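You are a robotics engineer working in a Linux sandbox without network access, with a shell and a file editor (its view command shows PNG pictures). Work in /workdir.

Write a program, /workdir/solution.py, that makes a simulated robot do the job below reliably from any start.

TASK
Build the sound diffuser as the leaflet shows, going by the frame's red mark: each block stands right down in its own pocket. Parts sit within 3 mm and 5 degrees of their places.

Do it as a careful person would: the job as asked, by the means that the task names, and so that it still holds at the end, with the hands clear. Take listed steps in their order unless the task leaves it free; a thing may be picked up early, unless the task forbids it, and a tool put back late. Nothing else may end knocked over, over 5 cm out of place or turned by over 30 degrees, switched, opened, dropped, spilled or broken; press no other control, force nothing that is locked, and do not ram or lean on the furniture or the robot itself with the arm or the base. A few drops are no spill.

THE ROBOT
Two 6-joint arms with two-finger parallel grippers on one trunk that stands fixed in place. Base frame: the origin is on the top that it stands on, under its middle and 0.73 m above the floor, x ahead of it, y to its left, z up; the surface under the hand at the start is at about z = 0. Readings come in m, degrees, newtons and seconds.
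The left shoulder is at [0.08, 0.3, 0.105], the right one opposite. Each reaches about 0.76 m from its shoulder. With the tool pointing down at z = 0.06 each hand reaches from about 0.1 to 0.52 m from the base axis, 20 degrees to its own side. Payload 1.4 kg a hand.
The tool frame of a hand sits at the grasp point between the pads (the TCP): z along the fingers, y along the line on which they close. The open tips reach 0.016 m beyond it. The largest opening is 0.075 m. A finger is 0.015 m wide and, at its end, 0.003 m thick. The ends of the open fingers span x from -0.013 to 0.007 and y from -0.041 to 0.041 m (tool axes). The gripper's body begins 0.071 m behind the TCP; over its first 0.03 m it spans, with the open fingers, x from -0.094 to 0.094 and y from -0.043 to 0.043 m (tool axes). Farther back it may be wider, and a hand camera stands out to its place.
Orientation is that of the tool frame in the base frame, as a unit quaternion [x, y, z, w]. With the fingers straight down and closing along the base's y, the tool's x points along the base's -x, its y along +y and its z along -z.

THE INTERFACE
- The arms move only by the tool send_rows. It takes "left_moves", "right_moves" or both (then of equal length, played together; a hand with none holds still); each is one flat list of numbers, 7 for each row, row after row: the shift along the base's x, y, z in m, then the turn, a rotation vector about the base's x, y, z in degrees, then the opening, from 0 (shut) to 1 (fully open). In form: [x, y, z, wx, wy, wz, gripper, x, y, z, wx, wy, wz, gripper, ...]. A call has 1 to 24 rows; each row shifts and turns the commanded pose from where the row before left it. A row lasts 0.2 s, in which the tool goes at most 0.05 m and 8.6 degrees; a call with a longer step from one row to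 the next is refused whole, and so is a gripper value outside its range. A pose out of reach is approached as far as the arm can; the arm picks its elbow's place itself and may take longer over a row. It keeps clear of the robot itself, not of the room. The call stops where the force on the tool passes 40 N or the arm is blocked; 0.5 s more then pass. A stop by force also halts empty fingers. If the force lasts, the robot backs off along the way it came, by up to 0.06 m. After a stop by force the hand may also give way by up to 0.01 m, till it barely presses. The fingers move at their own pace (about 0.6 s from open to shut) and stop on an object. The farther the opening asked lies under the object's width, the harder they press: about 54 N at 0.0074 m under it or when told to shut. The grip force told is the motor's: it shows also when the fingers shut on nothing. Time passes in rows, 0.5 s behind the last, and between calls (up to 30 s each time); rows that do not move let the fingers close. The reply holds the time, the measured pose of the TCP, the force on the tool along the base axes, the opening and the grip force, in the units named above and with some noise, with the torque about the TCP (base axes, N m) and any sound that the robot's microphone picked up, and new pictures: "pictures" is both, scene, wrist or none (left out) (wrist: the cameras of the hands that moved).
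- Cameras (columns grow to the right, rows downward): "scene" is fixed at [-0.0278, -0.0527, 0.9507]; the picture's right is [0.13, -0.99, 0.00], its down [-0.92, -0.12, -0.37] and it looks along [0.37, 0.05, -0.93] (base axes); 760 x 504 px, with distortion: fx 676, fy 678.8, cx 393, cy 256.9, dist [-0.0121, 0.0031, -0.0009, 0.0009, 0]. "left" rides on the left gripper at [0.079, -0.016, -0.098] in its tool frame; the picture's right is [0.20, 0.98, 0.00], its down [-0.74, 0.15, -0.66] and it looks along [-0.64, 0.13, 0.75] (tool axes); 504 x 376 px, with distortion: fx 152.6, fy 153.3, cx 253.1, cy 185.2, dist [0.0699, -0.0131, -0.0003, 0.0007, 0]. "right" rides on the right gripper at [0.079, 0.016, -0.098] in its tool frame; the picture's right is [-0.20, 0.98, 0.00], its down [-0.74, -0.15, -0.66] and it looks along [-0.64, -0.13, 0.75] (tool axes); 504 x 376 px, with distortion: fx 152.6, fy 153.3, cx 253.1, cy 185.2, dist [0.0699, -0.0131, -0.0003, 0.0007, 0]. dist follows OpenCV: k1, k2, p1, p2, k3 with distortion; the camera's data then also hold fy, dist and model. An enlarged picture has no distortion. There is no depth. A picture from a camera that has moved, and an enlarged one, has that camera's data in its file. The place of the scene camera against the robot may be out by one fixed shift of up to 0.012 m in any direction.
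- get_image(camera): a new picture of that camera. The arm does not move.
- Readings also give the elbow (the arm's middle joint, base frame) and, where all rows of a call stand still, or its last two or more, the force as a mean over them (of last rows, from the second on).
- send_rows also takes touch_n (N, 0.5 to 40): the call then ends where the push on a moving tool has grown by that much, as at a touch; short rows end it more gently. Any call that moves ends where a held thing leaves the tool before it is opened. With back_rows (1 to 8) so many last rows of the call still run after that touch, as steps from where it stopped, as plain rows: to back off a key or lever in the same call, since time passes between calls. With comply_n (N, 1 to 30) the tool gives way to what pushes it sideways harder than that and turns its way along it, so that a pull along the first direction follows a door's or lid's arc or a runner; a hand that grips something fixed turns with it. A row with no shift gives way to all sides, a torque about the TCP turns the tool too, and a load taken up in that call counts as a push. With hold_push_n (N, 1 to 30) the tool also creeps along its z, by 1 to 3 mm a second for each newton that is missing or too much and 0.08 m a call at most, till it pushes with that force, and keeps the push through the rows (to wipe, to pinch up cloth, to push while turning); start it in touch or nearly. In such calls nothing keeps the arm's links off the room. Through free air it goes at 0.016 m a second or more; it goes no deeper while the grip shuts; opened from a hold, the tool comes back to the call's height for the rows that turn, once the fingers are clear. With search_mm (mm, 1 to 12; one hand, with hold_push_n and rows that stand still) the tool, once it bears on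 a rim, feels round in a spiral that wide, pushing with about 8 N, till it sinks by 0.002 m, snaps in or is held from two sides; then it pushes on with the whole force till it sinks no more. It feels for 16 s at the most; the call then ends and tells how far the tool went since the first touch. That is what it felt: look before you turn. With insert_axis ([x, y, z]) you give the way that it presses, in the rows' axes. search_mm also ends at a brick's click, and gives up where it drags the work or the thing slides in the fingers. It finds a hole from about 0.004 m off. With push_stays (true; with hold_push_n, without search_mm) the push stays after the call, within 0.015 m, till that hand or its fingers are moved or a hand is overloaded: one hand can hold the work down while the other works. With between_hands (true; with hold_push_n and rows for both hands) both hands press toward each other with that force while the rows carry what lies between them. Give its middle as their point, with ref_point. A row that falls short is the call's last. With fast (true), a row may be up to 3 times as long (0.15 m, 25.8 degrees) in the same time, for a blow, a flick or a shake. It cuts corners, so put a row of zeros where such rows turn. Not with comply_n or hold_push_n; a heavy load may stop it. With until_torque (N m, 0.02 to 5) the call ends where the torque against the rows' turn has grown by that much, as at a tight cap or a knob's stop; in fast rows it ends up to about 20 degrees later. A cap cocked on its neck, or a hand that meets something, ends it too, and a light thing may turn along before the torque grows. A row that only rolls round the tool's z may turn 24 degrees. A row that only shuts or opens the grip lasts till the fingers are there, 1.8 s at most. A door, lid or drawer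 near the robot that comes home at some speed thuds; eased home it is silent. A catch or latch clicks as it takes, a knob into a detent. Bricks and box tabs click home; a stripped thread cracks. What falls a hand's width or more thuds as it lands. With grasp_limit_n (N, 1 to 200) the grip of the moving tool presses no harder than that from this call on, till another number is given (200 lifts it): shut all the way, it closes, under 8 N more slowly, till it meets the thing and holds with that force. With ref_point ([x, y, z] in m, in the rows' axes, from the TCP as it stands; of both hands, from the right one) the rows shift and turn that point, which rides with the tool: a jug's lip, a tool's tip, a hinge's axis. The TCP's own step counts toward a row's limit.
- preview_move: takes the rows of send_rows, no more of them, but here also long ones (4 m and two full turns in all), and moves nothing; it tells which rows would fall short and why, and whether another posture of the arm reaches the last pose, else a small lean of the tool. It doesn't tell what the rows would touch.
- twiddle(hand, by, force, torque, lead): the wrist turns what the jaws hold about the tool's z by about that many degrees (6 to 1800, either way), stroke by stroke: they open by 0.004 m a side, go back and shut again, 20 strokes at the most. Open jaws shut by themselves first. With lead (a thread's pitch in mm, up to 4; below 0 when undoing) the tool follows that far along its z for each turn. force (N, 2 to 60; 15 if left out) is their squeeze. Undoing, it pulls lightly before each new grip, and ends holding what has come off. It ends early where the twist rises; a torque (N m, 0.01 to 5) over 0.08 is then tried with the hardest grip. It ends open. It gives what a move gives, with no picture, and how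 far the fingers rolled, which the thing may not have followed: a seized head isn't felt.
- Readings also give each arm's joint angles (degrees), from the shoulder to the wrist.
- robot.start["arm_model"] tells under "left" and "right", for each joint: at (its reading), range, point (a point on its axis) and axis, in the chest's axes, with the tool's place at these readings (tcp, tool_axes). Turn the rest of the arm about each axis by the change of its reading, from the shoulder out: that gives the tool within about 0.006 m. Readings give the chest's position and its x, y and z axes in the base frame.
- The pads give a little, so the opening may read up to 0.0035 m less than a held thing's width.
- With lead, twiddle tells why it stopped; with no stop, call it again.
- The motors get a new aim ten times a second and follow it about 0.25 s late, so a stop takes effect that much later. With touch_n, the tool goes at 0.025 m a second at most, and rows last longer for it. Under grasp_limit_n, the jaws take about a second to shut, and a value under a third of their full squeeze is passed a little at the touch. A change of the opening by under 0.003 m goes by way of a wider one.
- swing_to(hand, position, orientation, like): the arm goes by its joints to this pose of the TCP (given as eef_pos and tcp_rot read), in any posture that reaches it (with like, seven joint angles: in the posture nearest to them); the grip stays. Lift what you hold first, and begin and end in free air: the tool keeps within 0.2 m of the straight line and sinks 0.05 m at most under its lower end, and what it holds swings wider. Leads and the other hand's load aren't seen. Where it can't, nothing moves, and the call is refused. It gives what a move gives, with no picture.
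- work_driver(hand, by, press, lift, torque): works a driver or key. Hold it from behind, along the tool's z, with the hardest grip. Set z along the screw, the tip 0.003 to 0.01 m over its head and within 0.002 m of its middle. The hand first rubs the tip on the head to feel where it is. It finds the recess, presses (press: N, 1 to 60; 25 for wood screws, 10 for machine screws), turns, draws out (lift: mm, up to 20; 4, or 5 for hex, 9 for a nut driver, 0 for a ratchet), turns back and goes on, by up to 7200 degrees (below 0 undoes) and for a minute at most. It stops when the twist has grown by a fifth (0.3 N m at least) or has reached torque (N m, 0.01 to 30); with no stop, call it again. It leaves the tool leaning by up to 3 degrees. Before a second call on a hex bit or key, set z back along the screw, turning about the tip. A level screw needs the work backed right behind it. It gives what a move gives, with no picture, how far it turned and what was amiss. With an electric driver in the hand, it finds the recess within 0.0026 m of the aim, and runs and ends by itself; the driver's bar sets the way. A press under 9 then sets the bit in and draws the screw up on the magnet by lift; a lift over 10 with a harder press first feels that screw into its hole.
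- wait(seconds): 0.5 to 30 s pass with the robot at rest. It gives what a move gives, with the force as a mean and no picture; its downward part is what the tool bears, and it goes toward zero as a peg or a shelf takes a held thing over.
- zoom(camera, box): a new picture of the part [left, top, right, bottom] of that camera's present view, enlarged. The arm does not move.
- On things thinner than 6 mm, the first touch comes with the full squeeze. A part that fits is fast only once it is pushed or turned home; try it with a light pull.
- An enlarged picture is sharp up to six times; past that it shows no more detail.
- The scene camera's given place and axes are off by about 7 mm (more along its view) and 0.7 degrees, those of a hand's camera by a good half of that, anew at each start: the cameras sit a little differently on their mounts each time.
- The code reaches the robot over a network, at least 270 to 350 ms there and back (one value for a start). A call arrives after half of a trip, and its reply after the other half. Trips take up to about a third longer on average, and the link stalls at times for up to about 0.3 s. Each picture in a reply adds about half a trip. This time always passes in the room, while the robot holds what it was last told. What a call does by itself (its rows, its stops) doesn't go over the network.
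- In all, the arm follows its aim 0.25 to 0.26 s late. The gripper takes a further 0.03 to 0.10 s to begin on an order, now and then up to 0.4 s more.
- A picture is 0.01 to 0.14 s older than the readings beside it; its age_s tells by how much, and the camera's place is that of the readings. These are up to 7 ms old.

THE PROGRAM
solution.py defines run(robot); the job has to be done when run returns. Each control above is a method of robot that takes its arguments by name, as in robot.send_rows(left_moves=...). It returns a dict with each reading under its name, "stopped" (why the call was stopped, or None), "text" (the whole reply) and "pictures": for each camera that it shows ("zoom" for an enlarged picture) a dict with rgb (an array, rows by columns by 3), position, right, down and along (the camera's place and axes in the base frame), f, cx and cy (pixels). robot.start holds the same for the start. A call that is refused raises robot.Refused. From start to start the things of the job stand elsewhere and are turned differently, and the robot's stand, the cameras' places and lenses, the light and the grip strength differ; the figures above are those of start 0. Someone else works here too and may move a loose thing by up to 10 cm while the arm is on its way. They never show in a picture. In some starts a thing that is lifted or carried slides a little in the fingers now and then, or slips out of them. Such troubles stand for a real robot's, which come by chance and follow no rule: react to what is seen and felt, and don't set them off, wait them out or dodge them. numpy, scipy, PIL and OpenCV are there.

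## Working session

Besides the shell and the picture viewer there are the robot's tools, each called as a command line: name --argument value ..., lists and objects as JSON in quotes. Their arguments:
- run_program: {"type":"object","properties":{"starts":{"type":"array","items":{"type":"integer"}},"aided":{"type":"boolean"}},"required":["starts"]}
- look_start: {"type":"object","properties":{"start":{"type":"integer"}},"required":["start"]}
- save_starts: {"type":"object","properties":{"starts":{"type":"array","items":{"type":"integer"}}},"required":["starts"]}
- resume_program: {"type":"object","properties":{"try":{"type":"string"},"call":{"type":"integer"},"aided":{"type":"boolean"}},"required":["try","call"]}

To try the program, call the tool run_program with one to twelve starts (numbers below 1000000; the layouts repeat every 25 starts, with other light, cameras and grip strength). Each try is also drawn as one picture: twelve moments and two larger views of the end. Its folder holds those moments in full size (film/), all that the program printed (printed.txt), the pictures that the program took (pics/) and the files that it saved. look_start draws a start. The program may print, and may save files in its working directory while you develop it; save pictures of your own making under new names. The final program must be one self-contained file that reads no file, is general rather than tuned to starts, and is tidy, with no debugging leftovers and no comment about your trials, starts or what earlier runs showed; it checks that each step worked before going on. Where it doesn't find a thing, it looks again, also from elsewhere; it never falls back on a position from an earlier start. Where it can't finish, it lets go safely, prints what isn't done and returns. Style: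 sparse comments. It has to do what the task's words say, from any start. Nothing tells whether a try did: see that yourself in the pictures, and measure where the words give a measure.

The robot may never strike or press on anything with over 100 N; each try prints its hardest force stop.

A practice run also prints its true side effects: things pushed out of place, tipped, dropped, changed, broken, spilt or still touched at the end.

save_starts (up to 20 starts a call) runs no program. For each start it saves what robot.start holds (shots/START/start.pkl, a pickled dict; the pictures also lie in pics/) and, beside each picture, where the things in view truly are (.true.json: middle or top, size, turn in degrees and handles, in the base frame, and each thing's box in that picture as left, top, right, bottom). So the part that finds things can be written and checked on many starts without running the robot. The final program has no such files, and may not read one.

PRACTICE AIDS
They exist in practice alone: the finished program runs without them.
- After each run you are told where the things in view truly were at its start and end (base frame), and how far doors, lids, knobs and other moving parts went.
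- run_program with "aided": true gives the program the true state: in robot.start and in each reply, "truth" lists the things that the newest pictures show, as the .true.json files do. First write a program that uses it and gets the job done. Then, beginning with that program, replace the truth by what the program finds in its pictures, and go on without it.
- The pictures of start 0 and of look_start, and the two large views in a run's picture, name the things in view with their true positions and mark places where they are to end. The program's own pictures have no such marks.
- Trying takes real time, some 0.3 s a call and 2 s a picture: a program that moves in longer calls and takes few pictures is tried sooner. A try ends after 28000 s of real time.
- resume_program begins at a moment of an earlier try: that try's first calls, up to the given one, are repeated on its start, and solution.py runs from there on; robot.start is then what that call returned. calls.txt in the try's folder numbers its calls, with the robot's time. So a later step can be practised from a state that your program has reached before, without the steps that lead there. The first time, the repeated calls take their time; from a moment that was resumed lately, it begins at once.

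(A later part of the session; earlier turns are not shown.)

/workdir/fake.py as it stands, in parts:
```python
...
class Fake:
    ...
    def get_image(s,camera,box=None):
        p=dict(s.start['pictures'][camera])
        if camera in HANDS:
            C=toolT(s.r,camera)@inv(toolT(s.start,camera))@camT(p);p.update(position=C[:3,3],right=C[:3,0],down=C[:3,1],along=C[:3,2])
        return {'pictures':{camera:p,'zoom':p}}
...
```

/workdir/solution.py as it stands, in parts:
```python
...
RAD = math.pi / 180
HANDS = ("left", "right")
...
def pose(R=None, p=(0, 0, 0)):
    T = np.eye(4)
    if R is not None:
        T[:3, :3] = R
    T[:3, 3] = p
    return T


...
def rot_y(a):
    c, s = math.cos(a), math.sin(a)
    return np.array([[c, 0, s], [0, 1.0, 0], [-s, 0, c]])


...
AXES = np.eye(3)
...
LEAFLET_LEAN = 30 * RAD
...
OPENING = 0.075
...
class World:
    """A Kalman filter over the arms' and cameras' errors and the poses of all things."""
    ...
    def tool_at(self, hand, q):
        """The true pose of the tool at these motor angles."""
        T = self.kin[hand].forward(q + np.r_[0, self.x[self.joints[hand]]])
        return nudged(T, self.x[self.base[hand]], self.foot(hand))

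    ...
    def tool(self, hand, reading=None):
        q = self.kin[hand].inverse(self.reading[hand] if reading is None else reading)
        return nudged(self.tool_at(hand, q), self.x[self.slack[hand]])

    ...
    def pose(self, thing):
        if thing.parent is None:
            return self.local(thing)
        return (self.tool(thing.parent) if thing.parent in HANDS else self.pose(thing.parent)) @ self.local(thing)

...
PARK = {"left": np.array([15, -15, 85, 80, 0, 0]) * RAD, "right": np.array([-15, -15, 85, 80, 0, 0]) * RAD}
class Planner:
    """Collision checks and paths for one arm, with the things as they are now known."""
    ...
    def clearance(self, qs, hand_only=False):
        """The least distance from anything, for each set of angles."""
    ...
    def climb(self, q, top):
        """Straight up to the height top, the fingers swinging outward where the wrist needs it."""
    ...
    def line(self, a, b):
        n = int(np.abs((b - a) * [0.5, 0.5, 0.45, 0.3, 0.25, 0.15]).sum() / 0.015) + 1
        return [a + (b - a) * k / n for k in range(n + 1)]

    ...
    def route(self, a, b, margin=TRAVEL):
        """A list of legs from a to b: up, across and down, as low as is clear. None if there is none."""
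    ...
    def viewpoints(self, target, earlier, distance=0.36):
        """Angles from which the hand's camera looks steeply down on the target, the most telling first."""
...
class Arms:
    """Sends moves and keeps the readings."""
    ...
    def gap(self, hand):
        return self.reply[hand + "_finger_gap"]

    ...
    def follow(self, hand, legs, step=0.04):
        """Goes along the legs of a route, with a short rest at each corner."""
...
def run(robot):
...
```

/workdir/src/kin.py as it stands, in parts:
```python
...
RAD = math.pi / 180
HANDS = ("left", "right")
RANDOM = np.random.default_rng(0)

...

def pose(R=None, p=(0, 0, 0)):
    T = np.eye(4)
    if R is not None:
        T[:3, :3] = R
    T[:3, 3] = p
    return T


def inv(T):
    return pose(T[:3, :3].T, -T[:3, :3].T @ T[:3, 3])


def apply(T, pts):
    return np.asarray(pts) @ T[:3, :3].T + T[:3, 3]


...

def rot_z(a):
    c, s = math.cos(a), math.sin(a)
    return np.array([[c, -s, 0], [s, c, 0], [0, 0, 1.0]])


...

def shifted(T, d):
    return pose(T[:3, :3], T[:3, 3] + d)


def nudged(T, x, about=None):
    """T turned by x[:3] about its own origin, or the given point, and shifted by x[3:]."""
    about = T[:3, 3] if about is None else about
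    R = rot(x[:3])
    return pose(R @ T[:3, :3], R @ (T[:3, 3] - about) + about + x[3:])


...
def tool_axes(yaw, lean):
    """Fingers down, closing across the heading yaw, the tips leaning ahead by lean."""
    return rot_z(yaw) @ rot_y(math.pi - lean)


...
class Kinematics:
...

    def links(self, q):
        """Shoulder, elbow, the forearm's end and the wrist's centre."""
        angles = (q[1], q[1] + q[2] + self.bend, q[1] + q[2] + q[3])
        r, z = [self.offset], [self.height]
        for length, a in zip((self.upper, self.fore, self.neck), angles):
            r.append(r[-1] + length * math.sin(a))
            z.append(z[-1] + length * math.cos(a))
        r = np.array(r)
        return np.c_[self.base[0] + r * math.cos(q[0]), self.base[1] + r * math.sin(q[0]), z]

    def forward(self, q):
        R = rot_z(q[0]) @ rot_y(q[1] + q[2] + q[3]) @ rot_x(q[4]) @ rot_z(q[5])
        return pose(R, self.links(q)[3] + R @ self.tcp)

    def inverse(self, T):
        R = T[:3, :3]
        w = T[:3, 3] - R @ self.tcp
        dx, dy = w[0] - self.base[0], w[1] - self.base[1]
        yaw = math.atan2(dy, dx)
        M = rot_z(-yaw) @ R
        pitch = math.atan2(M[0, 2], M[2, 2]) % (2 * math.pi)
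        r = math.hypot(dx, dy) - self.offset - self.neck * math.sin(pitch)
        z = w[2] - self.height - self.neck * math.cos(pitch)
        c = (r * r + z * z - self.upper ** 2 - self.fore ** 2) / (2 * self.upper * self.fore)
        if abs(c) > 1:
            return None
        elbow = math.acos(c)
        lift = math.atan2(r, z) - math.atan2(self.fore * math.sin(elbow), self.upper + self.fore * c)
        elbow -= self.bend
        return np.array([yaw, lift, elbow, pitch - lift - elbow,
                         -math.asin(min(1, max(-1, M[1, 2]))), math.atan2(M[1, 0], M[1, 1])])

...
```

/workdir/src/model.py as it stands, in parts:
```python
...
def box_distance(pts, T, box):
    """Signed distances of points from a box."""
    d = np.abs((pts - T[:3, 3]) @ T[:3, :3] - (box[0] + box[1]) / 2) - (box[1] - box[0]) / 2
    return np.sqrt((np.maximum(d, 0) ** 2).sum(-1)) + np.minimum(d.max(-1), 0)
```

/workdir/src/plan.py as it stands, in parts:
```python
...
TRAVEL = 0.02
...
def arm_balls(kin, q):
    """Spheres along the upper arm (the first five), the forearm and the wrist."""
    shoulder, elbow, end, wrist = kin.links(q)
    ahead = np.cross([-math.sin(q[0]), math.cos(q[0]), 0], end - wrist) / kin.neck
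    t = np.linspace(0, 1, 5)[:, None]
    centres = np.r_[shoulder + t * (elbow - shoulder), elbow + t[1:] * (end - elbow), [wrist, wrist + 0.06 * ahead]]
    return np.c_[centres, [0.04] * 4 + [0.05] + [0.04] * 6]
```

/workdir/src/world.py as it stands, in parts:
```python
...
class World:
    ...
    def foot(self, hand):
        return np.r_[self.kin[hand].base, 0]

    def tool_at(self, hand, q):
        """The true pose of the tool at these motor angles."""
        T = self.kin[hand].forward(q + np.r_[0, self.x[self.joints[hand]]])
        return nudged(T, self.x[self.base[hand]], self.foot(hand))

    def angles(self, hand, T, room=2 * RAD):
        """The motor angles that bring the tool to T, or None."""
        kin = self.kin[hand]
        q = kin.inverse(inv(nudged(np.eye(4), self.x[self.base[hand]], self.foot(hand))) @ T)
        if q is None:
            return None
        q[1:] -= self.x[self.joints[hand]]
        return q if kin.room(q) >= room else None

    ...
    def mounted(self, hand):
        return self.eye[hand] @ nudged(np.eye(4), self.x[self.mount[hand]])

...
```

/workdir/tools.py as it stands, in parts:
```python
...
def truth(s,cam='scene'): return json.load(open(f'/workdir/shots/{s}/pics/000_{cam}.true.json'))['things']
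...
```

```bash
cd /workdir && cat src/plan.py src/move.py src/p4.py fake.py tools.py
```

```text
# ---------------------------------------------------------------- planning

TRAVEL = 0.02
PARK = {"left": np.array([15, -15, 85, 80, 0, 0]) * RAD, "right": np.array([-15, -15, 85, 80, 0, 0]) * RAD}


class Planner:
    """Collision checks and paths for one arm, with the things as they are now known."""

    def __init__(self, world, hand, gap, load=None, without=(), unknown=()):
        self.world, self.hand, self.kin = world, hand, world.kin[hand]
        self.points = hand_points(hand, gap)
        self.hand_count = len(self.points)
        if load is not None:
            pts = apply(load[1], block_points(load[0]))
            self.points = np.r_[self.points, np.c_[pts, np.zeros(len(pts))]]
        self.boxes = list(unknown) + [(np.eye(4), np.array([[-0.1, -0.045, 0], [0.045, 0.045, 0.7]]))]
        self.boxes += [(T, FINE[LEAFLET].boxes[0]) for T in world.leaflets]
        for h in HANDS:
            self.boxes.append((pose(None, world.foot(h)), np.array([[-0.036, -0.036, 0], [0.036, 0.036, 0.07]])))
        for t in world.things():
            if t not in without and t.parent not in HANDS:
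                boxes = FINE[t.kind].boxes
                self.boxes.append((world.pose(t), np.array([boxes[:, 0].min(0), boxes[:, 1].max(0)])))
        other = HANDS[hand == "left"]
        q = world.kin[other].inverse(world.reading[other])
        skin = hand_points(other, OPENING)[::9]
        self.other = np.r_[arm_balls(world.kin[other], q),
                           np.c_[apply(world.tool(other), skin[:, :3]), np.full(len(skin), 0.04)],
                           [[*apply(world.tool(other), [0.089, 0, -0.109]), 0.04]]]

    def clearance(self, qs, hand_only=False):
        """The least distance from anything, for each set of angles."""
        points = self.points[:self.hand_count] if hand_only else self.points
        tools = np.array([self.world.tool_at(self.hand, q) for q in qs])
        pts = points[:, :3] @ tools[:, :3, :3].transpose(0, 2, 1) + tools[:, None, :3, 3]
        balls = np.array([arm_balls(self.kin, q) for q in qs])
        own = np.linalg.norm(pts[:, ::2, None] - balls[:, None, :5, :3], axis=3) - balls[:, None, :5, 3]
        least = np.minimum((own.min(2) - points[::2, 3]).min(1), (pts[..., 2] - points[:, 3]).min(1))
        pts = np.concatenate([pts, balls[:, 2:, :3]], 1)
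        radius = np.r_[points[:, 3], balls[0, 2:, 3]]
        for T, box in self.boxes:
            near = np.flatnonzero((box_distance(pts[:, ::8], T, box).min(1) < 0.1) | (box[1, 2] > 0.15))
            if len(near):
                least[near] = np.minimum(least[near], (box_distance(pts[near], T, box) - radius).min(1))
        few = np.r_[0:len(points):7, self.hand_count - 5:self.hand_count, len(points):len(radius)]
        other = np.linalg.norm(pts[:, few, None] - self.other[:, :3], axis=3) - self.other[:, 3]
        return np.minimum(least, (other.min(2) - radius[few]).min(1) - 0.01)

    def climb(self, q, top):
        """Straight up to the height top, the fingers swinging outward where the wrist needs it."""
        path, T = [q], self.world.tool_at(self.hand, q)
        while T[2, 3] < top - 1e-4:
            T = shifted(T, [0, 0, min(0.01, top - T[2, 3])])
            axis = np.array([math.sin(path[-1][0]), -math.cos(path[-1][0]), 0])
            for swing in np.arange(0, 9) * RAD:
                S = nudged(T, np.r_[swing * axis, 0, 0, 0])
                q = self.world.angles(self.hand, S, min(2 * RAD, self.kin.room(path[0])))
                if q is not None:
                    break
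            if q is None:
                break
            path.append(q)
            T = S
        return path

    def line(self, a, b):
        n = int(np.abs((b - a) * [0.5, 0.5, 0.45, 0.3, 0.25, 0.15]).sum() / 0.015) + 1
        return [a + (b - a) * k / n for k in range(n + 1)]

    def column(self, q, top):
        """The part of the climb from q that is no tighter than q itself, and the clearance along it."""
        path = self.climb(q, top)
        room = self.clearance(path)
        tight = np.flatnonzero(room < min(room[0], 0.008) - 0.003)
        n = tight[0] if len(tight) else len(path)
        return path[:n], room[:n]

    def route(self, a, b, margin=TRAVEL):
        """A list of legs from a to b: up, across and down, as low as is clear. None if there is none."""
        height = [self.world.tool_at(self.hand, q)[2, 3] for q in (a, b)]
        columns = [self.column(q, max(height) + 0.18) for q in (a, b)]
        exits = []
        for path, room in columns:
            clear = np.flatnonzero(room >= margin)
            exits.append(clear[::3] if len(clear) else [room.argmax()])
        pairs = sorted(((i, j) for i in exits[0] for j in exits[1]),
                       key=lambda p: p[0] + p[1] + 0.5 * abs(height[0] - height[1] + 0.01 * (p[0] - p[1])) / 0.01)
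        (up, up_room), (down, down_room) = columns

        def clear(path, i, j):
            need = min(margin, up_room[i], down_room[j]) - 0.002
            return self.clearance(path[1::4] or path).min() >= need and self.clearance(path).min() >= need

        for i, j in pairs:
            across = self.line(up[i], down[j])
            if clear(across, i, j):
                return [up[:i + 1], across, down[j::-1]]
        for k in range(150):
            i, j = pairs[RANDOM.integers(len(pairs))]
            via = (up[i] + down[j]) / 2 + RANDOM.normal(size=6) * [0.2, 0.3, 0.3, 0.3, 0.25, 0.5]
            via[1] -= 0.25
            if self.kin.room(via) > 2 * RAD and self.clearance([via])[0] >= margin:
                across = self.line(up[i], via) + self.line(via, down[j])[1:]
                if clear(across, i, j):
                    return [up[:i + 1], across, down[j::-1]]
        return None

    def viewpoints(self, target, earlier, distance=0.36):
        """Angles from which the hand's camera looks steeply down on the target, the most telling first."""
        eye, found = self.world.mounted(self.hand), []
        sight = eye[:3, :3] @ [0, -0.38, 0.925]
        for yaw in np.arange(-165, 180, 15) * RAD:
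            for lean in np.arange(-30, 46, 15) * RAD:
                for tilt in np.arange(-30, 31, 15) * RAD:
                    R = tool_axes(yaw, lean) @ rot_x(tilt)
                    ray = R @ sight
                    for d in (distance, 0.8 * distance, 0.6 * distance):
                        place = target - d * ray
                        q = self.world.angles(self.hand, pose(R, place - R @ eye[:3, 3]), 4 * RAD)
                        if q is not None:
                            fresh = min([np.linalg.norm(place - C[:3, 3]) + 0.05 * apart(C, pose(R @ eye[:3, :3]))[1]
                                         for C in earlier] + [0.2])
                            found.append((-ray[2] + 0.8 * d / distance + 3 * fresh, q))
        for _, q in sorted(found, key=lambda f: -f[0])[:400]:
            if self.clearance([q])[0] >= TRAVEL:
                yield q


def arm_balls(kin, q):
    """Spheres along the upper arm (the first five), the forearm and the wrist."""
    shoulder, elbow, end, wrist = kin.links(q)
    ahead = np.cross([-math.sin(q[0]), math.cos(q[0]), 0], end - wrist) / kin.neck
    t = np.linspace(0, 1, 5)[:, None]
    centres = np.r_[shoulder + t * (elbow - shoulder), elbow + t[1:] * (end - elbow), [wrist, wrist + 0.06 * ahead]]
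    return np.c_[centres, [0.04] * 4 + [0.05] + [0.04] * 6]


# ---------------------------------------------------------------- the robot

class Trouble(Exception):
    """A step did not work out; the work goes on from a fresh look."""


class Arms:
    """Sends moves and keeps the readings."""

    def __init__(self, robot, world):
        self.robot, self.world = robot, world
        self.aim = dict(world.reading)
        self.grip = {h: 1.0 for h in HANDS}
        self.reply = robot.start

    def note(self, reply):
        self.reply = reply
        for h in HANDS:
            self.world.reading[h] = read_pose(reply, h)

    def gap(self, hand):
        return self.reply[hand + "_finger_gap"]

    def q(self, hand):
        return self.world.kin[hand].inverse(self.world.reading[hand])

    def send(self, hand, poses, **options):
        """Runs through the motor poses, a row each. Returns why it stopped early, or None."""
        for k in range(0, len(poses), 24):
            rows, last = [], self.aim[hand]
            for T in poses[k:k + 24]:
                rows += [*(T[:3, 3] - last[:3, 3]), *(rotvec(T[:3, :3] @ last[:3, :3].T) / RAD), self.grip[hand]]
                last = T
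            self.note(self.robot.send_rows(**{hand + "_moves": [float(v) for v in rows]}, **options))
            why = self.reply["stopped"] or ("out of reach" if "out of reach" in self.reply["text"] else None)
            self.aim[hand] = self.world.reading[hand] if why else last
            if why:
                return why
        return None

    def follow(self, hand, legs, step=0.04):
        """Goes along the legs of a route, with a short rest at each corner."""
        kin, poses = self.world.kin[hand], [self.aim[hand]]
        for leg in legs:
            if len(leg) > 1:
                poses += thin([poses[-1]] + [kin.forward(q) for q in leg[1:]], step)
                poses.append(poses[-1])
        why = self.send(hand, poses[1:])
        if why:
            raise Trouble(why)
        self.aim[hand] = blend(self.aim[hand], self.world.reading[hand], 0.2)

    def set_gap(self, hand, gap, **options):
        self.grip[hand] = min(1.0, gap / OPENING)
        return self.send(hand, [self.aim[hand]] * 2, **options)

    def picture(self, camera, box=None):
        if box is None:
            pic = self.robot.get_image(camera=camera)["pictures"][camera]
        else:
            pic = self.robot.zoom(camera=camera, box=[int(v) for v in box])["pictures"]["zoom"]
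        return self.wrap(pic, camera)

    def wrap(self, pic, camera):
        if camera == "scene":
            return Picture(pic, camera)
        return Picture(pic, camera, self.world.reading[camera], inv(self.world.mounted(camera)), self.gap(camera))


def thin(poses, step):
    """As few rows as keep close to the poses and within a row's limits."""
    dense = poses[:1]
    for T in poses[1:]:
        shift, turn = apart(dense[-1], T)
        n = int(max(shift / step, turn / (7.5 * RAD))) + 1
        dense += [blend(dense[-1], T, (k + 1) / n) for k in range(n)]
    rows, i = [], 0
    while i < len(dense) - 1:
        j = i + 1
        while j < len(dense) - 1:
            shift, turn = apart(dense[i], dense[j + 1])
            bow = apart(blend(dense[i], dense[j + 1], 0.5), blend(dense[(i + j + 1) // 2], dense[(i + j + 2) // 2], 0.5))
            if shift > step or turn > 7.5 * RAD or bow[0] > 0.003 or bow[1] > 1 * RAD:
                break
            j += 1
        rows.append(dense[j])
        i = j
    return rows

import pickle
def run(robot):
    w=World(robot.start); a=Arms(robot,w); LOG=[]; truth={}
    def note():
        for t in a.reply.get('truth') or []: truth[tuple(t['centre'])]=t
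    note()
    unknown=[(np.eye(4),np.array([[.12,-1,0],[1,1,.18]])),(pose(rot_y(LEAFLET_LEAN),[.39,0,0]),np.array([[0,-1,0],[.3,1,.31]]))]
    for h in HANDS:
        pl=Planner(w,h,OPENING); up=pl.climb(a.q(h),.2)
        a.follow(h,[up,pl.line(up[-1],PARK[h])]); print(h,w.tool(h)[:3,3])
    fr=[t for t in truth.values() if 'frame' in t['name']][0]['centre']
    for h,sg in(('left',1),('right',-1)):
        pl=Planner(w,h,OPENING,unknown=unknown); earlier=[]
        for tg in ([.3,sg*.12,0],[.36,sg*.2,0],[.44,fr[1]+sg*.2,0],[.18,fr[1]+sg*.15,0],[fr[0],fr[1],0]):
            for q in pl.viewpoints(np.array(tg),earlier):
                legs=pl.route(a.q(h),q)
                if legs: break
            else: print('no view',h,tg); continue
            a.follow(h,legs)
            r=robot.zoom(camera=h,box=[60,0,444,286]); earlier.append(camera_pose(r['pictures']['zoom']))
            for t in r.get('truth') or []: truth[tuple(t['centre'])]=t
            print(h,tg,np.round(q/RAD),np.round(earlier[-1][:3,3],2))
            LOG.append((h,r['pictures']['zoom'],w.reading[h],a.gap(h)))
        a.follow(h,pl.route(a.q(h),PARK[h]))
    r=robot.get_image(camera='scene'); LOG.append(('scene',r['pictures']['scene'],None,None))
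    for t in r.get('truth') or []: truth[tuple(t['centre'])]=t
    pickle.dump((robot.start,LOG,list(truth.values())),open('log.pkl','wb'))
# dry run without physics: perfect tracking, start pictures
from tools import *
import copy
class Fake:
    class Refused(Exception): pass
    def __init__(s,n): s.start=load(n); s.start['truth']=truth(n); s.r=copy.deepcopy(s.start); s.n=0; s.rows=0
    def send_rows(s,**kw):
        s.n+=1;s.r=dict(s.r)
        for h in HANDS:
            if h+'_moves' in kw:
                T=toolT(s.r,h)
                for r in np.reshape(kw[h+'_moves'],(-1,7)):
                    assert np.linalg.norm(r[:3])<=.05 and np.linalg.norm(r[3:6])<=8.6,r
                    T=nudged(T,np.r_[r[3:6]*RAD,r[:3]]);s.rows+=1
                s.r[h+'_eef_pos']=list(T[:3,3]);s.r[h+'_tcp_rot']=list(Rotation.from_matrix(T[:3,:3]).as_quat())
        return s.r
    def get_image(s,camera,box=None):
        p=dict(s.start['pictures'][camera])
        if camera in HANDS:
            C=toolT(s.r,camera)@inv(toolT(s.start,camera))@camT(p);p.update(position=C[:3,3],right=C[:3,0],down=C[:3,1],along=C[:3,2])
        return {'pictures':{camera:p,'zoom':p}}
    zoom=get_image
import pickle, json, numpy as np, cv2
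def load(s): return pickle.load(open(f'/workdir/shots/{s}/start.pkl','rb'))
def truth(s,cam='scene'): return json.load(open(f'/workdir/shots/{s}/pics/000_{cam}.true.json'))['things']
def montage(ims,cols,path,scale=1.0):
    h=max(i.shape[0] for i in ims); w=max(i.shape[1] for i in ims)
    rows=(len(ims)+cols-1)//cols
    M=np.zeros((rows*h,cols*w,3),np.uint8)
    for k,i in enumerate(ims): M[k//cols*h:k//cols*h+i.shape[0],k%cols*w:k%cols*w+i.shape[1]]=i
    if scale!=1: M=cv2.resize(M,None,fx=scale,fy=scale,interpolation=cv2.INTER_AREA)
    cv2.imwrite(path,M[...,::-1])
exec(open('/workdir/src/kin.py').read())
from scipy.optimize import least_squares
np.set_printoptions(precision=4,suppress=True,linewidth=200)
CORN=np.array([[x,y,z] for x in(-.5,.5) for y in(-.5,.5) for z in(-.5,.5)])
def camT(p): return pose(Rotation.from_matrix(np.c_[p['right'],p['down'],p['along']]).as_matrix(),p['position'])
def proj(p,T,X):
    c=apply(inv(T),X); x,y=c[...,0]/c[...,2],c[...,1]/c[...,2]
    k=p.get('dist',np.zeros(5)); r2=x*x+y*y; s=1+k[0]*r2+k[1]*r2*r2
    xd=x*s+2*k[2]*x*y+k[3]*(r2+2*x*x); yd=y*s+k[2]*(r2+2*y*y)+2*k[3]*x*y
    return np.stack([p['cx']+p['f']*xd,p['cy']+p.get('fy',p['f'])*yd],-1)
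def thingT(t): return pose(rot_z(t['yaw']*RAD),t['centre'])
def truecam(p,things):
    T0=camT(p);H,W=p['rgb'].shape[:2]
    things=[t for t in things if 'block' in t['name'] and 'box' in t and t['box'][0]>2 and t['box'][1]>2 and t['box'][2]<W-3 and t['box'][3]<H-3]
    f=lambda x:pose(rot(x[:3])@T0[:3,:3],T0[:3,3]+x[3:])
    def res(x):
        o=[]
        for t in things:
            u=proj(p,f(x),apply(thingT(t),CORN*t['size'])); o+=list(np.r_[u.min(0),u.max(0)]-t['box'])
        return np.r_[o,x[:3]/.2,x[3:]/.05]
    s=least_squares(res,np.zeros(6),loss='soft_l1')
    return f(s.x),s.x,len(things),np.median(np.abs(s.fun))
for _f in ('model','see'): exec(open(f'/workdir/src/{_f}.py').read())
KN={'short block':0,'medium block':1,'long block':2,'extra long block':3,'diffuser frame':4}
def bodies_of(things):
    return [(KN[t['name']],pose(rot_z((t['yaw']+90)*RAD),[*t['centre'][:2],0 if 'frame' in t['name'] else LENGTHS[KN[t['name']]]/2])) for t in things if t['name'] in KN]
def toolT(r,h): return pose(Rotation.from_quat(r[h+'_tcp_rot']).as_matrix(),r[h+'_eef_pos'])
def draw(P,bodies,z=1,mask=True):
    im=cv2.resize(P.rgb,None,fx=z,fy=z,interpolation=cv2.INTER_CUBIC)
    if mask: cv2.drawContours(im,cv2.findContours(cv2.resize(P.usable.astype('u1'),None,fx=z,fy=z),cv2.RETR_LIST,cv2.CHAIN_APPROX_NONE)[0],-1,(255,0,255),1)
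    sol=[(FINE[k].boxes,T) for k,T in bodies]
    for k,T in bodies:
        m=P.measure(FINE[k],T,sol,2)
        if m:
            for u,o,w in zip(m['px'],m['offset'],m['weight']):
                cv2.circle(im,tuple(int(v) for v in ((u+.5)*z-.5)*16),10,(0,255,0) if w>.1 and abs(o)<1 else (255,0,0),-1,cv2.LINE_AA,4)
    return im
```

```bash
cd /workdir && mkdir -p tmp/dry && cat > dry.py <<'E'
import sys,os,time
sys.path.insert(0,'/workdir')
from fake import Fake
import importlib
import solution
os.chdir('/workdir/tmp/dry')
for n in map(int,sys.argv[1:]):
    f=Fake(n); t=time.time()
    solution.run(f); print('calls',f.n,'rows',f.rows,time.time()-t)
E
cat src/{kin,model,see,world,plan,move,p4}.py > solution.py && python dry.py 3 12 20
```

```text
left [0.2951 0.363  0.2701]
right [ 0.2951 -0.363   0.2701]
no view left [0.3, 0.12, 0]
left [0.36, 0.2, 0] [  4. -16.  97.  84.  15. -90.] [0.29 0.18 0.35]
left [0.44, 0.229, 0] [-26.  -6.  91.  79. -13.  98.] [0.36 0.31 0.34]
no view left [0.18, 0.179, 0]
left [0.369, 0.029, 0] [ -29.   -1.   85.   77.   10. -108.] [0.3  0.02 0.35]
no view right [0.3, -0.12, 0]
right [0.36, -0.2, 0] [  6. -22. 102.  80.  -8. 114.] [ 0.3  -0.16  0.35]
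right [0.44, -0.171, 0] [ 37.   1.  84.  81.  16. -87.] [ 0.36 -0.25  0.34]
no view right [0.18, -0.121, 0]
right [0.369, 0.029, 0] [ 61.  11.  73.  81.  15. -93.] [ 0.34 -0.08  0.34]
calls 15 rows 242 1.9486651420593262
left [0.295  0.3631 0.2701]
right [ 0.295  -0.3629  0.2701]
no view left [0.3, 0.12, 0]
left [0.36, 0.2, 0] [  3. -16.  97.  84.  15. -90.] [0.29 0.18 0.35]
left [0.44, 0.17200000000000001, 0] [-30.  -6.  91.  76. -10. 109.] [0.38 0.27 0.34]
no view left [0.18, 0.122, 0]
left [0.238, -0.028, 0] [-44.  -4.  88.  81.  15. -93.] [0.18 0.   0.35]
no view right [0.3, -0.12, 0]
right [0.36, -0.2, 0] [  6. -22. 102.  80.  -8. 114.] [ 0.3  -0.16  0.35]
right [0.44, -0.228, 0] [ 26.  -6.  91.  78.  13. -98.] [ 0.36 -0.31  0.34]
no view right [0.18, -0.178, 0]
right [0.238, -0.028, 0] [ 40. -18. 100.  81. -12. 104.] [ 0.17 -0.04  0.35]
calls 14 rows 225 1.9900617599487305
left [0.2952 0.363  0.2702]
right [ 0.2952 -0.363   0.2702]
no view left [0.3, 0.12, 0]
left [0.36, 0.2, 0] [  4. -16.  97.  84.  15. -90.] [0.29 0.18 0.35]
no view left [0.44, -0.16899999999999998, 0]
no view left [0.18, -0.219, 0]
no view left [0.28, -0.369, 0]
no view right [0.3, -0.12, 0]
right [0.36, -0.2, 0] [ -4. -16.  98.  83. -15.  90.] [ 0.29 -0.18  0.35]
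right [0.44, -0.569, 0] [-46.  12.  72.  78. -10. 108.] [ 0.43 -0.5   0.35]
right [0.18, -0.519, 0] [-124.  -22.  130.   82.  -46.  -90.] [-0.04 -0.38  0.13]
no view right [0.28, -0.369, 0]
calls 10 rows 142 2.4019033908843994
```

View /workdir/start0/pics/000_scene.png

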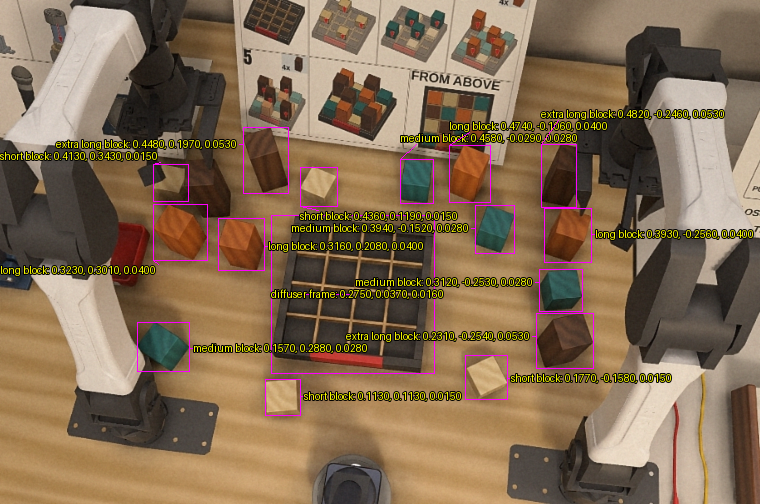

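```bash
cd /workdir && cat > t7.py <<'E'
from fake import Fake
from solution import *
np.set_printoptions(precision=3,suppress=True,linewidth=200)
f=Fake(3);w=World(f.start);a=Arms(f,w)
unknown=[(np.eye(4),np.array([[.12,-1,0],[1,1,.18]])),(pose(rot_y(LEAFLET_LEAN),[.39,0,0]),np.array([[0,-1,0],[.3,1,.31]]))]
for h in HANDS:
    pl=Planner(w,h,OPENING); up=pl.climb(a.q(h),.2)
    a.follow(h,[up,pl.line(up[-1],PARK[h])]); print(h,w.tool(h)[:3,3])
pl=Planner(w,'left',OPENING,unknown=unknown)
print(pl.clearance([a.q('left')]))
for tg in ([.3,.12,0],[.18,.18,0]):
    qs=list(pl.viewpoints(np.array(tg),[]));print(len(qs))
    for q in qs[:5]: print(q/RAD,pl.clearance([q]),w.tool_at('left',q)[:3,3],pl.route(a.q('left'),q) is not None)
print(f.start['arm_model']['left'])
E
python t7.py
```

```text
left [0.295 0.363 0.27 ]
right [ 0.295 -0.363  0.27 ]
[0.05]
0
0
{'at': [0.39, 26.04, 0.0, 72.68, 82.61, 89.83, 0.38], 'range': [[-148.0, 173.0], [-88.0, 118.0], [0.0, 0.0], [2.0, 175.0], [-88.0, 88.0], [2.0, 178.0], [-118.0, 118.0]], 'point': [[0.06, 0.3, -0.0409], [0.08, 0.2998, 0.0], [0.08, 0.2998, 0.0], [0.1959, 0.2991, 0.2372], [0.4471, 0.2974, 0.2594], [0.4849, 0.2971, 0.1845], [0.4446, 0.2973, 0.1501]], 'axis': [[0.0, 0.0, -1.0], [0.0068, 1.0, 0.0], [0.0, 0.0, 0.0], [0.0068, 1.0, 0.0], [0.0068, 1.0, 0.0], [0.9997, -0.0068, -0.0232], [0.0232, 0.0029, 0.9997]], 'slides': [False, False, False, False, False, False, False], 'tcp': [0.3976, 0.2969, 0.0202], 'tool_axes': [[-0.9997, 0.0001, 0.0232], [0.0001, 1.0, -0.0029], [-0.0232, -0.0029, -0.9997]]}
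```

```bash
cd /workdir && cat >> t7.py <<'E'
print('----')
class P2(Planner):
    def clearance(s,qs,hand_only=False): return np.ones(len(qs))
p2=P2(w,'left',OPENING,unknown=unknown)
qs=list(p2.viewpoints(np.array([.3,.12,0]),[]));print(len(qs))
for q in qs[:400:30]:
    T=w.tool_at('left',q);pts=apply(T,pl.points[:,:3]);b=arm_balls(pl.kin,q)
    print(q/RAD,T[:3,3],pl.clearance([q]),[round((box_distance(np.r_[pts,b[2:,:3]],S,B)-np.r_[pl.points[:,3],b[2:,3]]).min(),3) for S,B in pl.boxes])
E
python t7.py | sed -n '/----/,$p'
```

```text
----
400
[ 11.202 -29.552 115.36   83.36   31.604 -85.913] [0.244 0.21  0.223] [0.016] [np.float64(0.016), np.float64(0.196), np.float64(0.184), np.float64(0.11), np.float64(0.488)]
[-59.715 -23.411 119.425  68.411 -14.401  94.251] [0.248 0.145 0.166] [-0.041] [np.float64(-0.041), np.float64(0.181), np.float64(0.104), np.float64(0.116), np.float64(0.351)]
[ -67.495  -40.308  118.086   78.007  -23.478 -103.35 ] [0.156 0.139 0.199] [-0.016] [np.float64(-0.016), np.float64(0.276), np.float64(0.024), np.float64(0.098), np.float64(0.389)]
[-89.449 -41.6   143.647  61.429 -38.527  74.574] [0.198 0.165 0.136] [-0.073] [np.float64(-0.073), np.float64(0.216), np.float64(0.041), np.float64(0.079), np.float64(0.355)]
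[-60.628  22.123  90.234  83.302 -14.309  85.409] [0.282 0.075 0.097] [-0.09] [np.float64(-0.09), np.float64(0.105), np.float64(0.101), np.float64(0.119), np.float64(0.259)]
[-73.994  16.131 107.759  72.769 -29.172  82.602] [0.248 0.075 0.084] [-0.089] [np.float64(-0.089), np.float64(0.132), np.float64(0.05), np.float64(0.123), np.float64(0.209)]
[-35.465  18.24   87.329  74.432  -0.     -5.465] [0.311 0.116 0.108] [-0.088] [np.float64(-0.088), np.float64(0.049), np.float64(0.169), np.float64(0.121), np.float64(0.387)]
[-30.055  26.98   77.465  83.173  12.96   30.811] [0.331 0.125 0.103] [-0.09] [np.float64(-0.09), np.float64(0.023), np.float64(0.18), np.float64(0.116), np.float64(0.388)]
[-53.214   7.762 102.362  64.197 -13.906  22.479] [0.278 0.102 0.104] [-0.089] [np.float64(-0.089), np.float64(0.109), np.float64(0.125), np.float64(0.126), np.float64(0.295)]
[-25.933 -42.312 132.972  59.346  15.013  85.983] [0.247 0.208 0.143] [-0.072] [np.float64(-0.072), np.float64(0.162), np.float64(0.152), np.float64(0.095), np.float64(0.448)]
[-12.055 -18.606 115.786  68.106  26.441  59.47 ] [0.272 0.214 0.147] [-0.05] [np.float64(-0.05), np.float64(0.132), np.float64(0.207), np.float64(0.12), np.float64(0.461)]
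[-59.242 -26.089 138.486  40.866 -14.138  64.134] [0.249 0.136 0.094] [-0.089] [np.float64(-0.089), np.float64(0.137), np.float64(0.093), np.float64(0.114), np.float64(0.343)]
[ -9.307  -2.03  118.174  52.143  31.317   6.44 ] [0.302 0.177 0.092] [-0.09] [np.float64(-0.09), np.float64(0.049), np.float64(0.205), np.float64(0.127), np.float64(0.444)]
[-19.944   9.012 100.987  75.758  29.493 101.573] [0.324 0.157 0.099] [-0.089] [np.float64(-0.089), np.float64(0.068), np.float64(0.195), np.float64(0.125), np.float64(0.44)]
```

```bash
cd /workdir && python - <<'E'
import re
s=open('src/kin.py').read()
a=s.index('def rot_z(a):'); b=s.index('def shifted(')
s=s[:a]+'''def turns(axis, angle):
    """Rotations about the x, y or z axis, for one angle or an array of them."""
    i, j = (axis + 1) % 3, (axis + 2) % 3
    R = np.zeros(np.shape(angle) + (3, 3))
    R[..., axis, axis] = 1
    R[..., i, i] = R[..., j, j] = np.cos(angle)
    R[..., j, i] = np.sin(angle)
    R[..., i, j] = -R[..., j, i]
    return R


'''+s[b:]
s=s.replace('''def pose(R=None, p=(0, 0, 0)):
    T = np.eye(4)
    if R is not None:
        T[:3, :3] = R
    T[:3, 3] = p
    return T
''','''def pose(R=None, p=(0, 0, 0)):
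    R, p = np.eye(3) if R is None else R, np.asarray(p)
    T = np.zeros((R.shape[:-2] or p.shape[:-1]) + (4, 4))
    T[..., :3, :3], T[..., :3, 3], T[..., 3, 3] = R, p, 1
    return T
''')
a=s.index('    def links(self, q):'); b=s.index('    def inverse(')
s=s[:a]+'''    def links(self, q):
        """Shoulder, elbow, the forearm's end and the wrist's centre."""
        angles = np.cumsum(q[..., :4] * [0, 1, 1, 1], -1) + [0, 0, self.bend, 0]
        lengths = np.array([0, self.upper, self.fore, self.neck])
        r = self.offset + np.cumsum(lengths * np.sin(angles), -1)
        z = self.height + np.cumsum(lengths * np.cos(angles), -1)
        return np.stack([self.base[0] + r * np.cos(q[..., :1]), self.base[1] + r * np.sin(q[..., :1]), z], -1)

    def forward(self, q):
        R = turns(Z, q[..., 0]) @ turns(Y, q[..., 1:4].sum(-1)) @ turns(X, q[..., 4]) @ turns(Z, q[..., 5])
        return pose(R, self.links(q)[..., 3, :] + R @ self.tcp)

'''+s[b:]
s=s.replace('rot_z(yaw) @ rot_y(math.pi - lean)','turns(Z, yaw) @ turns(Y, math.pi - lean)').replace('rot_z(-yaw)','turns(Z, -yaw)')
s=s.replace('HANDS = ("left", "right")','HANDS = ("left", "right")\nX, Y, Z = range(3)')
open('src/kin.py','w').write(s)

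s=open('src/world.py').read()
s=s.replace('''        T = self.kin[hand].forward(q + np.r_[0, self.x[self.joints[hand]]])
        return nudged(T, self.x[self.base[hand]], self.foot(hand))
''','''        return self.stand(hand) @ self.kin[hand].forward(q + np.r_[0, self.x[self.joints[hand]]])
''').replace('''    def tool_at(self''','''    def stand(self, hand):
        return nudged(np.eye(4), self.x[self.base[hand]], self.foot(hand))

    def tool_at(self''').replace("inv(nudged(np.eye(4), self.x[self.base[hand]], self.foot(hand))) @ T","inv(self.stand(hand)) @ T")
open('src/world.py','w').write(s)

s=open('src/plan.py').read()
s=s.replace('''        tools = np.array([self.world.tool_at(self.hand, q) for q in qs])
''','''        qs = np.array(qs)
        tools = self.world.tool_at(self.hand, qs)
''').replace("balls = np.array([arm_balls(self.kin, q) for q in qs])","balls = arm_balls(self.kin, qs)").replace("arm_balls(world.kin[other], q),","arm_balls(world.kin[other], q[None])[0],")
a=s.index('    def viewpoints(')
s=s[:a]+'''    def viewpoints(self, target, radius, earlier):
        """Angles from which the hand's camera has a good view of a patch of the table, the best first."""
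        qs = RANDOM.uniform(np.array([-125, -45, 45, 30, -50, -112]) * RAD,
                            np.array([125, 45, 145, 84, 50, 112]) * RAD, (20000, 6))
        tools = self.world.tool_at(self.hand, qs)
        cameras = tools @ self.world.mounted(self.hand)
        ray = target - cameras[:, :3, 3]
        c = (ray[:, None] + radius * np.r_[AXES[:2], -AXES[:2], 0.3 * AXES[2:]]) @ cameras[:, :3, :3]
        shown = (np.abs(c[..., 0]) < 1.5 * c[..., 2]) & (c[..., 1] > -1.1 * c[..., 2]) & (c[..., 1] < 0.15 * c[..., 2])
        distance = np.linalg.norm(ray, axis=1)
        fresh = np.min([np.linalg.norm(cameras[:, :3, 3] - p, axis=1) for p in earlier] + [0 * distance + 0.15], 0)
        merit = 3 * shown.mean(1) - ray[:, 2] / distance - distance + 3 * fresh - 2 * (tools[:, 2, 3] < 0.14)
        for batch in np.argsort(-merit)[:3000].reshape(-1, 50):
            yield from qs[batch[self.clearance(qs[batch]) >= TRAVEL]]


def arm_balls(kin, qs):
    """Spheres along the upper arm (the first five), the forearm and the wrist."""
    shoulder, elbow, end, wrist = kin.links(qs).transpose(1, 0, 2)[:, :, None]
    ahead = np.cross(turns(Z, qs[:, :1])[..., 1], end - wrist) / kin.neck
    t = np.linspace(0, 1, 5)[:, None]
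    centres = np.concatenate([shoulder + t * (elbow - shoulder), elbow + t[1:] * (end - elbow),
                              wrist, wrist + 0.06 * ahead], 1)
    return np.dstack([centres, np.tile([0.04] * 4 + [0.05] + [0.04] * 6, (len(qs), 1))])
'''
open('src/plan.py','w').write(s)
s=open('tools.py').read()
s=s.replace("from scipy.optimize","rot_z=lambda a:turns(2,a);rot_y=lambda a:turns(1,a);rot_x=lambda a:turns(0,a)\nfrom scipy.optimize")
open('tools.py','w').write(s)
E
cat > src/p4.py <<'E'

import pickle
def zoom_box(w,h,pts,start):
    p=start['pictures'][h]; c=apply(inv(w.tool(h)@w.mounted(h)),pts); px=c[:,:2]/np.maximum(c[:,2:],.02)*p['f']+[p['cx'],p['cy']]
    size=np.array(p['rgb'].shape[1::-1]); lo,hi=np.clip(px.min(0),0,size),np.clip(px.max(0),0,size)
    half=size*np.clip(((hi-lo)/size).max(),.25,.8)/2; mid=np.clip((lo+hi)/2,half,size-half)
    return [int(v) for v in np.r_[mid-half,mid+half]]
def run(robot):
    w=World(robot.start); a=Arms(robot,w); LOG=[]; truth={}
    def note(r):
        for t in r.get('truth') or []: truth[tuple(t['centre'])]=t
    note(a.reply)
    unknown=[(np.eye(4),np.array([[.12,-1,0],[1,1,.17]])),(pose(turns(Y,LEAFLET_LEAN),[.39,0,0]),np.array([[0,-1,0],[.3,1,.31]]))]
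    for h in HANDS:
        pl=Planner(w,h,OPENING); up=pl.climb(a.q(h),.2)
        a.follow(h,[up,pl.line(up[-1],PARK[h])])
    r=robot.get_image(camera='scene'); LOG.append(('scene',r['pictures']['scene'],None,None)); note(r)
    fr=[t for t in truth.values() if 'frame' in t['name']][0]['centre']
    spots=[(fr[0],fr[1],h) for h in HANDS if abs(w.foot(h)[1]-fr[1])<.5]*2
    for x,y in ((.18,.22),(.42,.22),(.18,-.22),(.42,-.22),(.45,0),(.12,0)):
        spots.append((x,fr[1]+y,HANDS[fr[1]+y<0]))
    for h in HANDS:
        pl=Planner(w,h,OPENING,unknown=unknown); earlier=[]
        for x,y,hh in spots:
            if hh!=h: continue
            tg=np.array([x,y,0])
            for q in pl.viewpoints(tg,.17,earlier):
                legs=pl.route(a.q(h),q)
                if legs: break
            else: print('no view',h,tg); continue
            a.follow(h,legs)
            box=zoom_box(w,h,tg+np.r_[.2*AXES[:2],-.2*AXES[:2],.1*AXES[2:]],robot.start)
            r=robot.zoom(camera=h,box=box); earlier.append(np.array(r['pictures']['zoom']['position'])); note(r)
            print(h,np.round(tg,2),np.round(q/RAD),np.round(earlier[-1],2),box)
            LOG.append((h,r['pictures']['zoom'],w.reading[h],a.gap(h)))
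        a.follow(h,pl.route(a.q(h),PARK[h]))
    pickle.dump((robot.start,LOG,list(truth.values())),open('log.pkl','wb'))
E
sed -i 's/HANDS\[fr\[1\]+y<0\]/HANDS[int(fr[1]+y<0)]/' src/p4.py
cat src/{kin,model,see,world,plan,move,p4}.py > solution.py && python dry.py 3 20
```

```text
left [0.37 0.03 0.  ] [-39.   1.  87.  62.   0. -82.] [ 0.24 -0.01  0.31] [218, 17, 472, 206]
left [0.37 0.03 0.  ] [-65. -20. 113.  50. -21. 110.] [0.29 0.13 0.34] [44, 21, 301, 212]
left [0.18 0.25 0.  ] [-67. -23. 106.  83. -26.  65.] [0.22 0.25 0.33] [0, 0, 257, 191]
left [0.42 0.25 0.  ] [ 24.   1.  94.  70.  33. -84.] [0.39 0.29 0.34] [172, 42, 404, 215]
left [0.45 0.03 0.  ] [-37.  19.  60.  64.  -6. 100.] [0.47 0.16 0.36] [0, 19, 258, 211]
left [0.12 0.03 0.  ] [-55. -26. 109.  78.  19. -59.] [0.03 0.12 0.32] [142, 0, 413, 201]
right [0.37 0.03 0.  ] [ 23.  -1.  95.  60. -22. 106.] [ 0.33 -0.04  0.35] [82, 10, 351, 210]
right [0.37 0.03 0.  ] [48. 12. 63. 83.  4. 77.] [0.2  0.03 0.34] [107, 4, 332, 172]
right [ 0.18 -0.19  0.  ] [ 50. -29. 101.  82. -15.  51.] [ 0.03 -0.15  0.34] [13, 7, 282, 208]
right [ 0.42 -0.19  0.  ] [ 23.   6.  84.  65.  15. -89.] [ 0.41 -0.3   0.32] [193, 0, 481, 215]
calls 18 rows 267 0.7906093597412109
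right [ 0.28 -0.37  0.  ] [ 11. -15.  81.  82.  20. -97.] [ 0.28 -0.4   0.43] [234, 4, 504, 206]
right [ 0.28 -0.37  0.  ] [-29. -10.  94.  79. -15.  63.] [ 0.3  -0.29  0.34] [41, 0, 322, 209]
right [ 0.18 -0.15  0.  ] [ 89. -35. 117.  83.   1.  29.] [-0.01 -0.26  0.25] [41, 41, 279, 219]
right [ 0.42 -0.15  0.  ] [  0.  19.  57.  79. -25.  73.] [ 0.4  -0.16  0.39] [8, 12, 277, 213]
right [ 0.18 -0.59  0.  ] [-108.  -12.   92.   81.  -35.   62.] [ 0.13 -0.51  0.39] [58, 27, 301, 208]
right [ 0.42 -0.59  0.  ] [-60.   7.  87.  83. -31.  88.] [ 0.34 -0.51  0.34] [181, 32, 430, 218]
right [ 0.45 -0.37  0.  ] [-40.  -6.  96.  76. -29. 108.] [ 0.38 -0.39  0.37] [145, 38, 369, 205]
right [ 0.12 -0.37  0.  ] [-101.  -35.  113.   83.   -2.  -85.] [-0.08 -0.39  0.28] [219, 0, 504, 212]
calls 15 rows 202 0.6357722282409668
```

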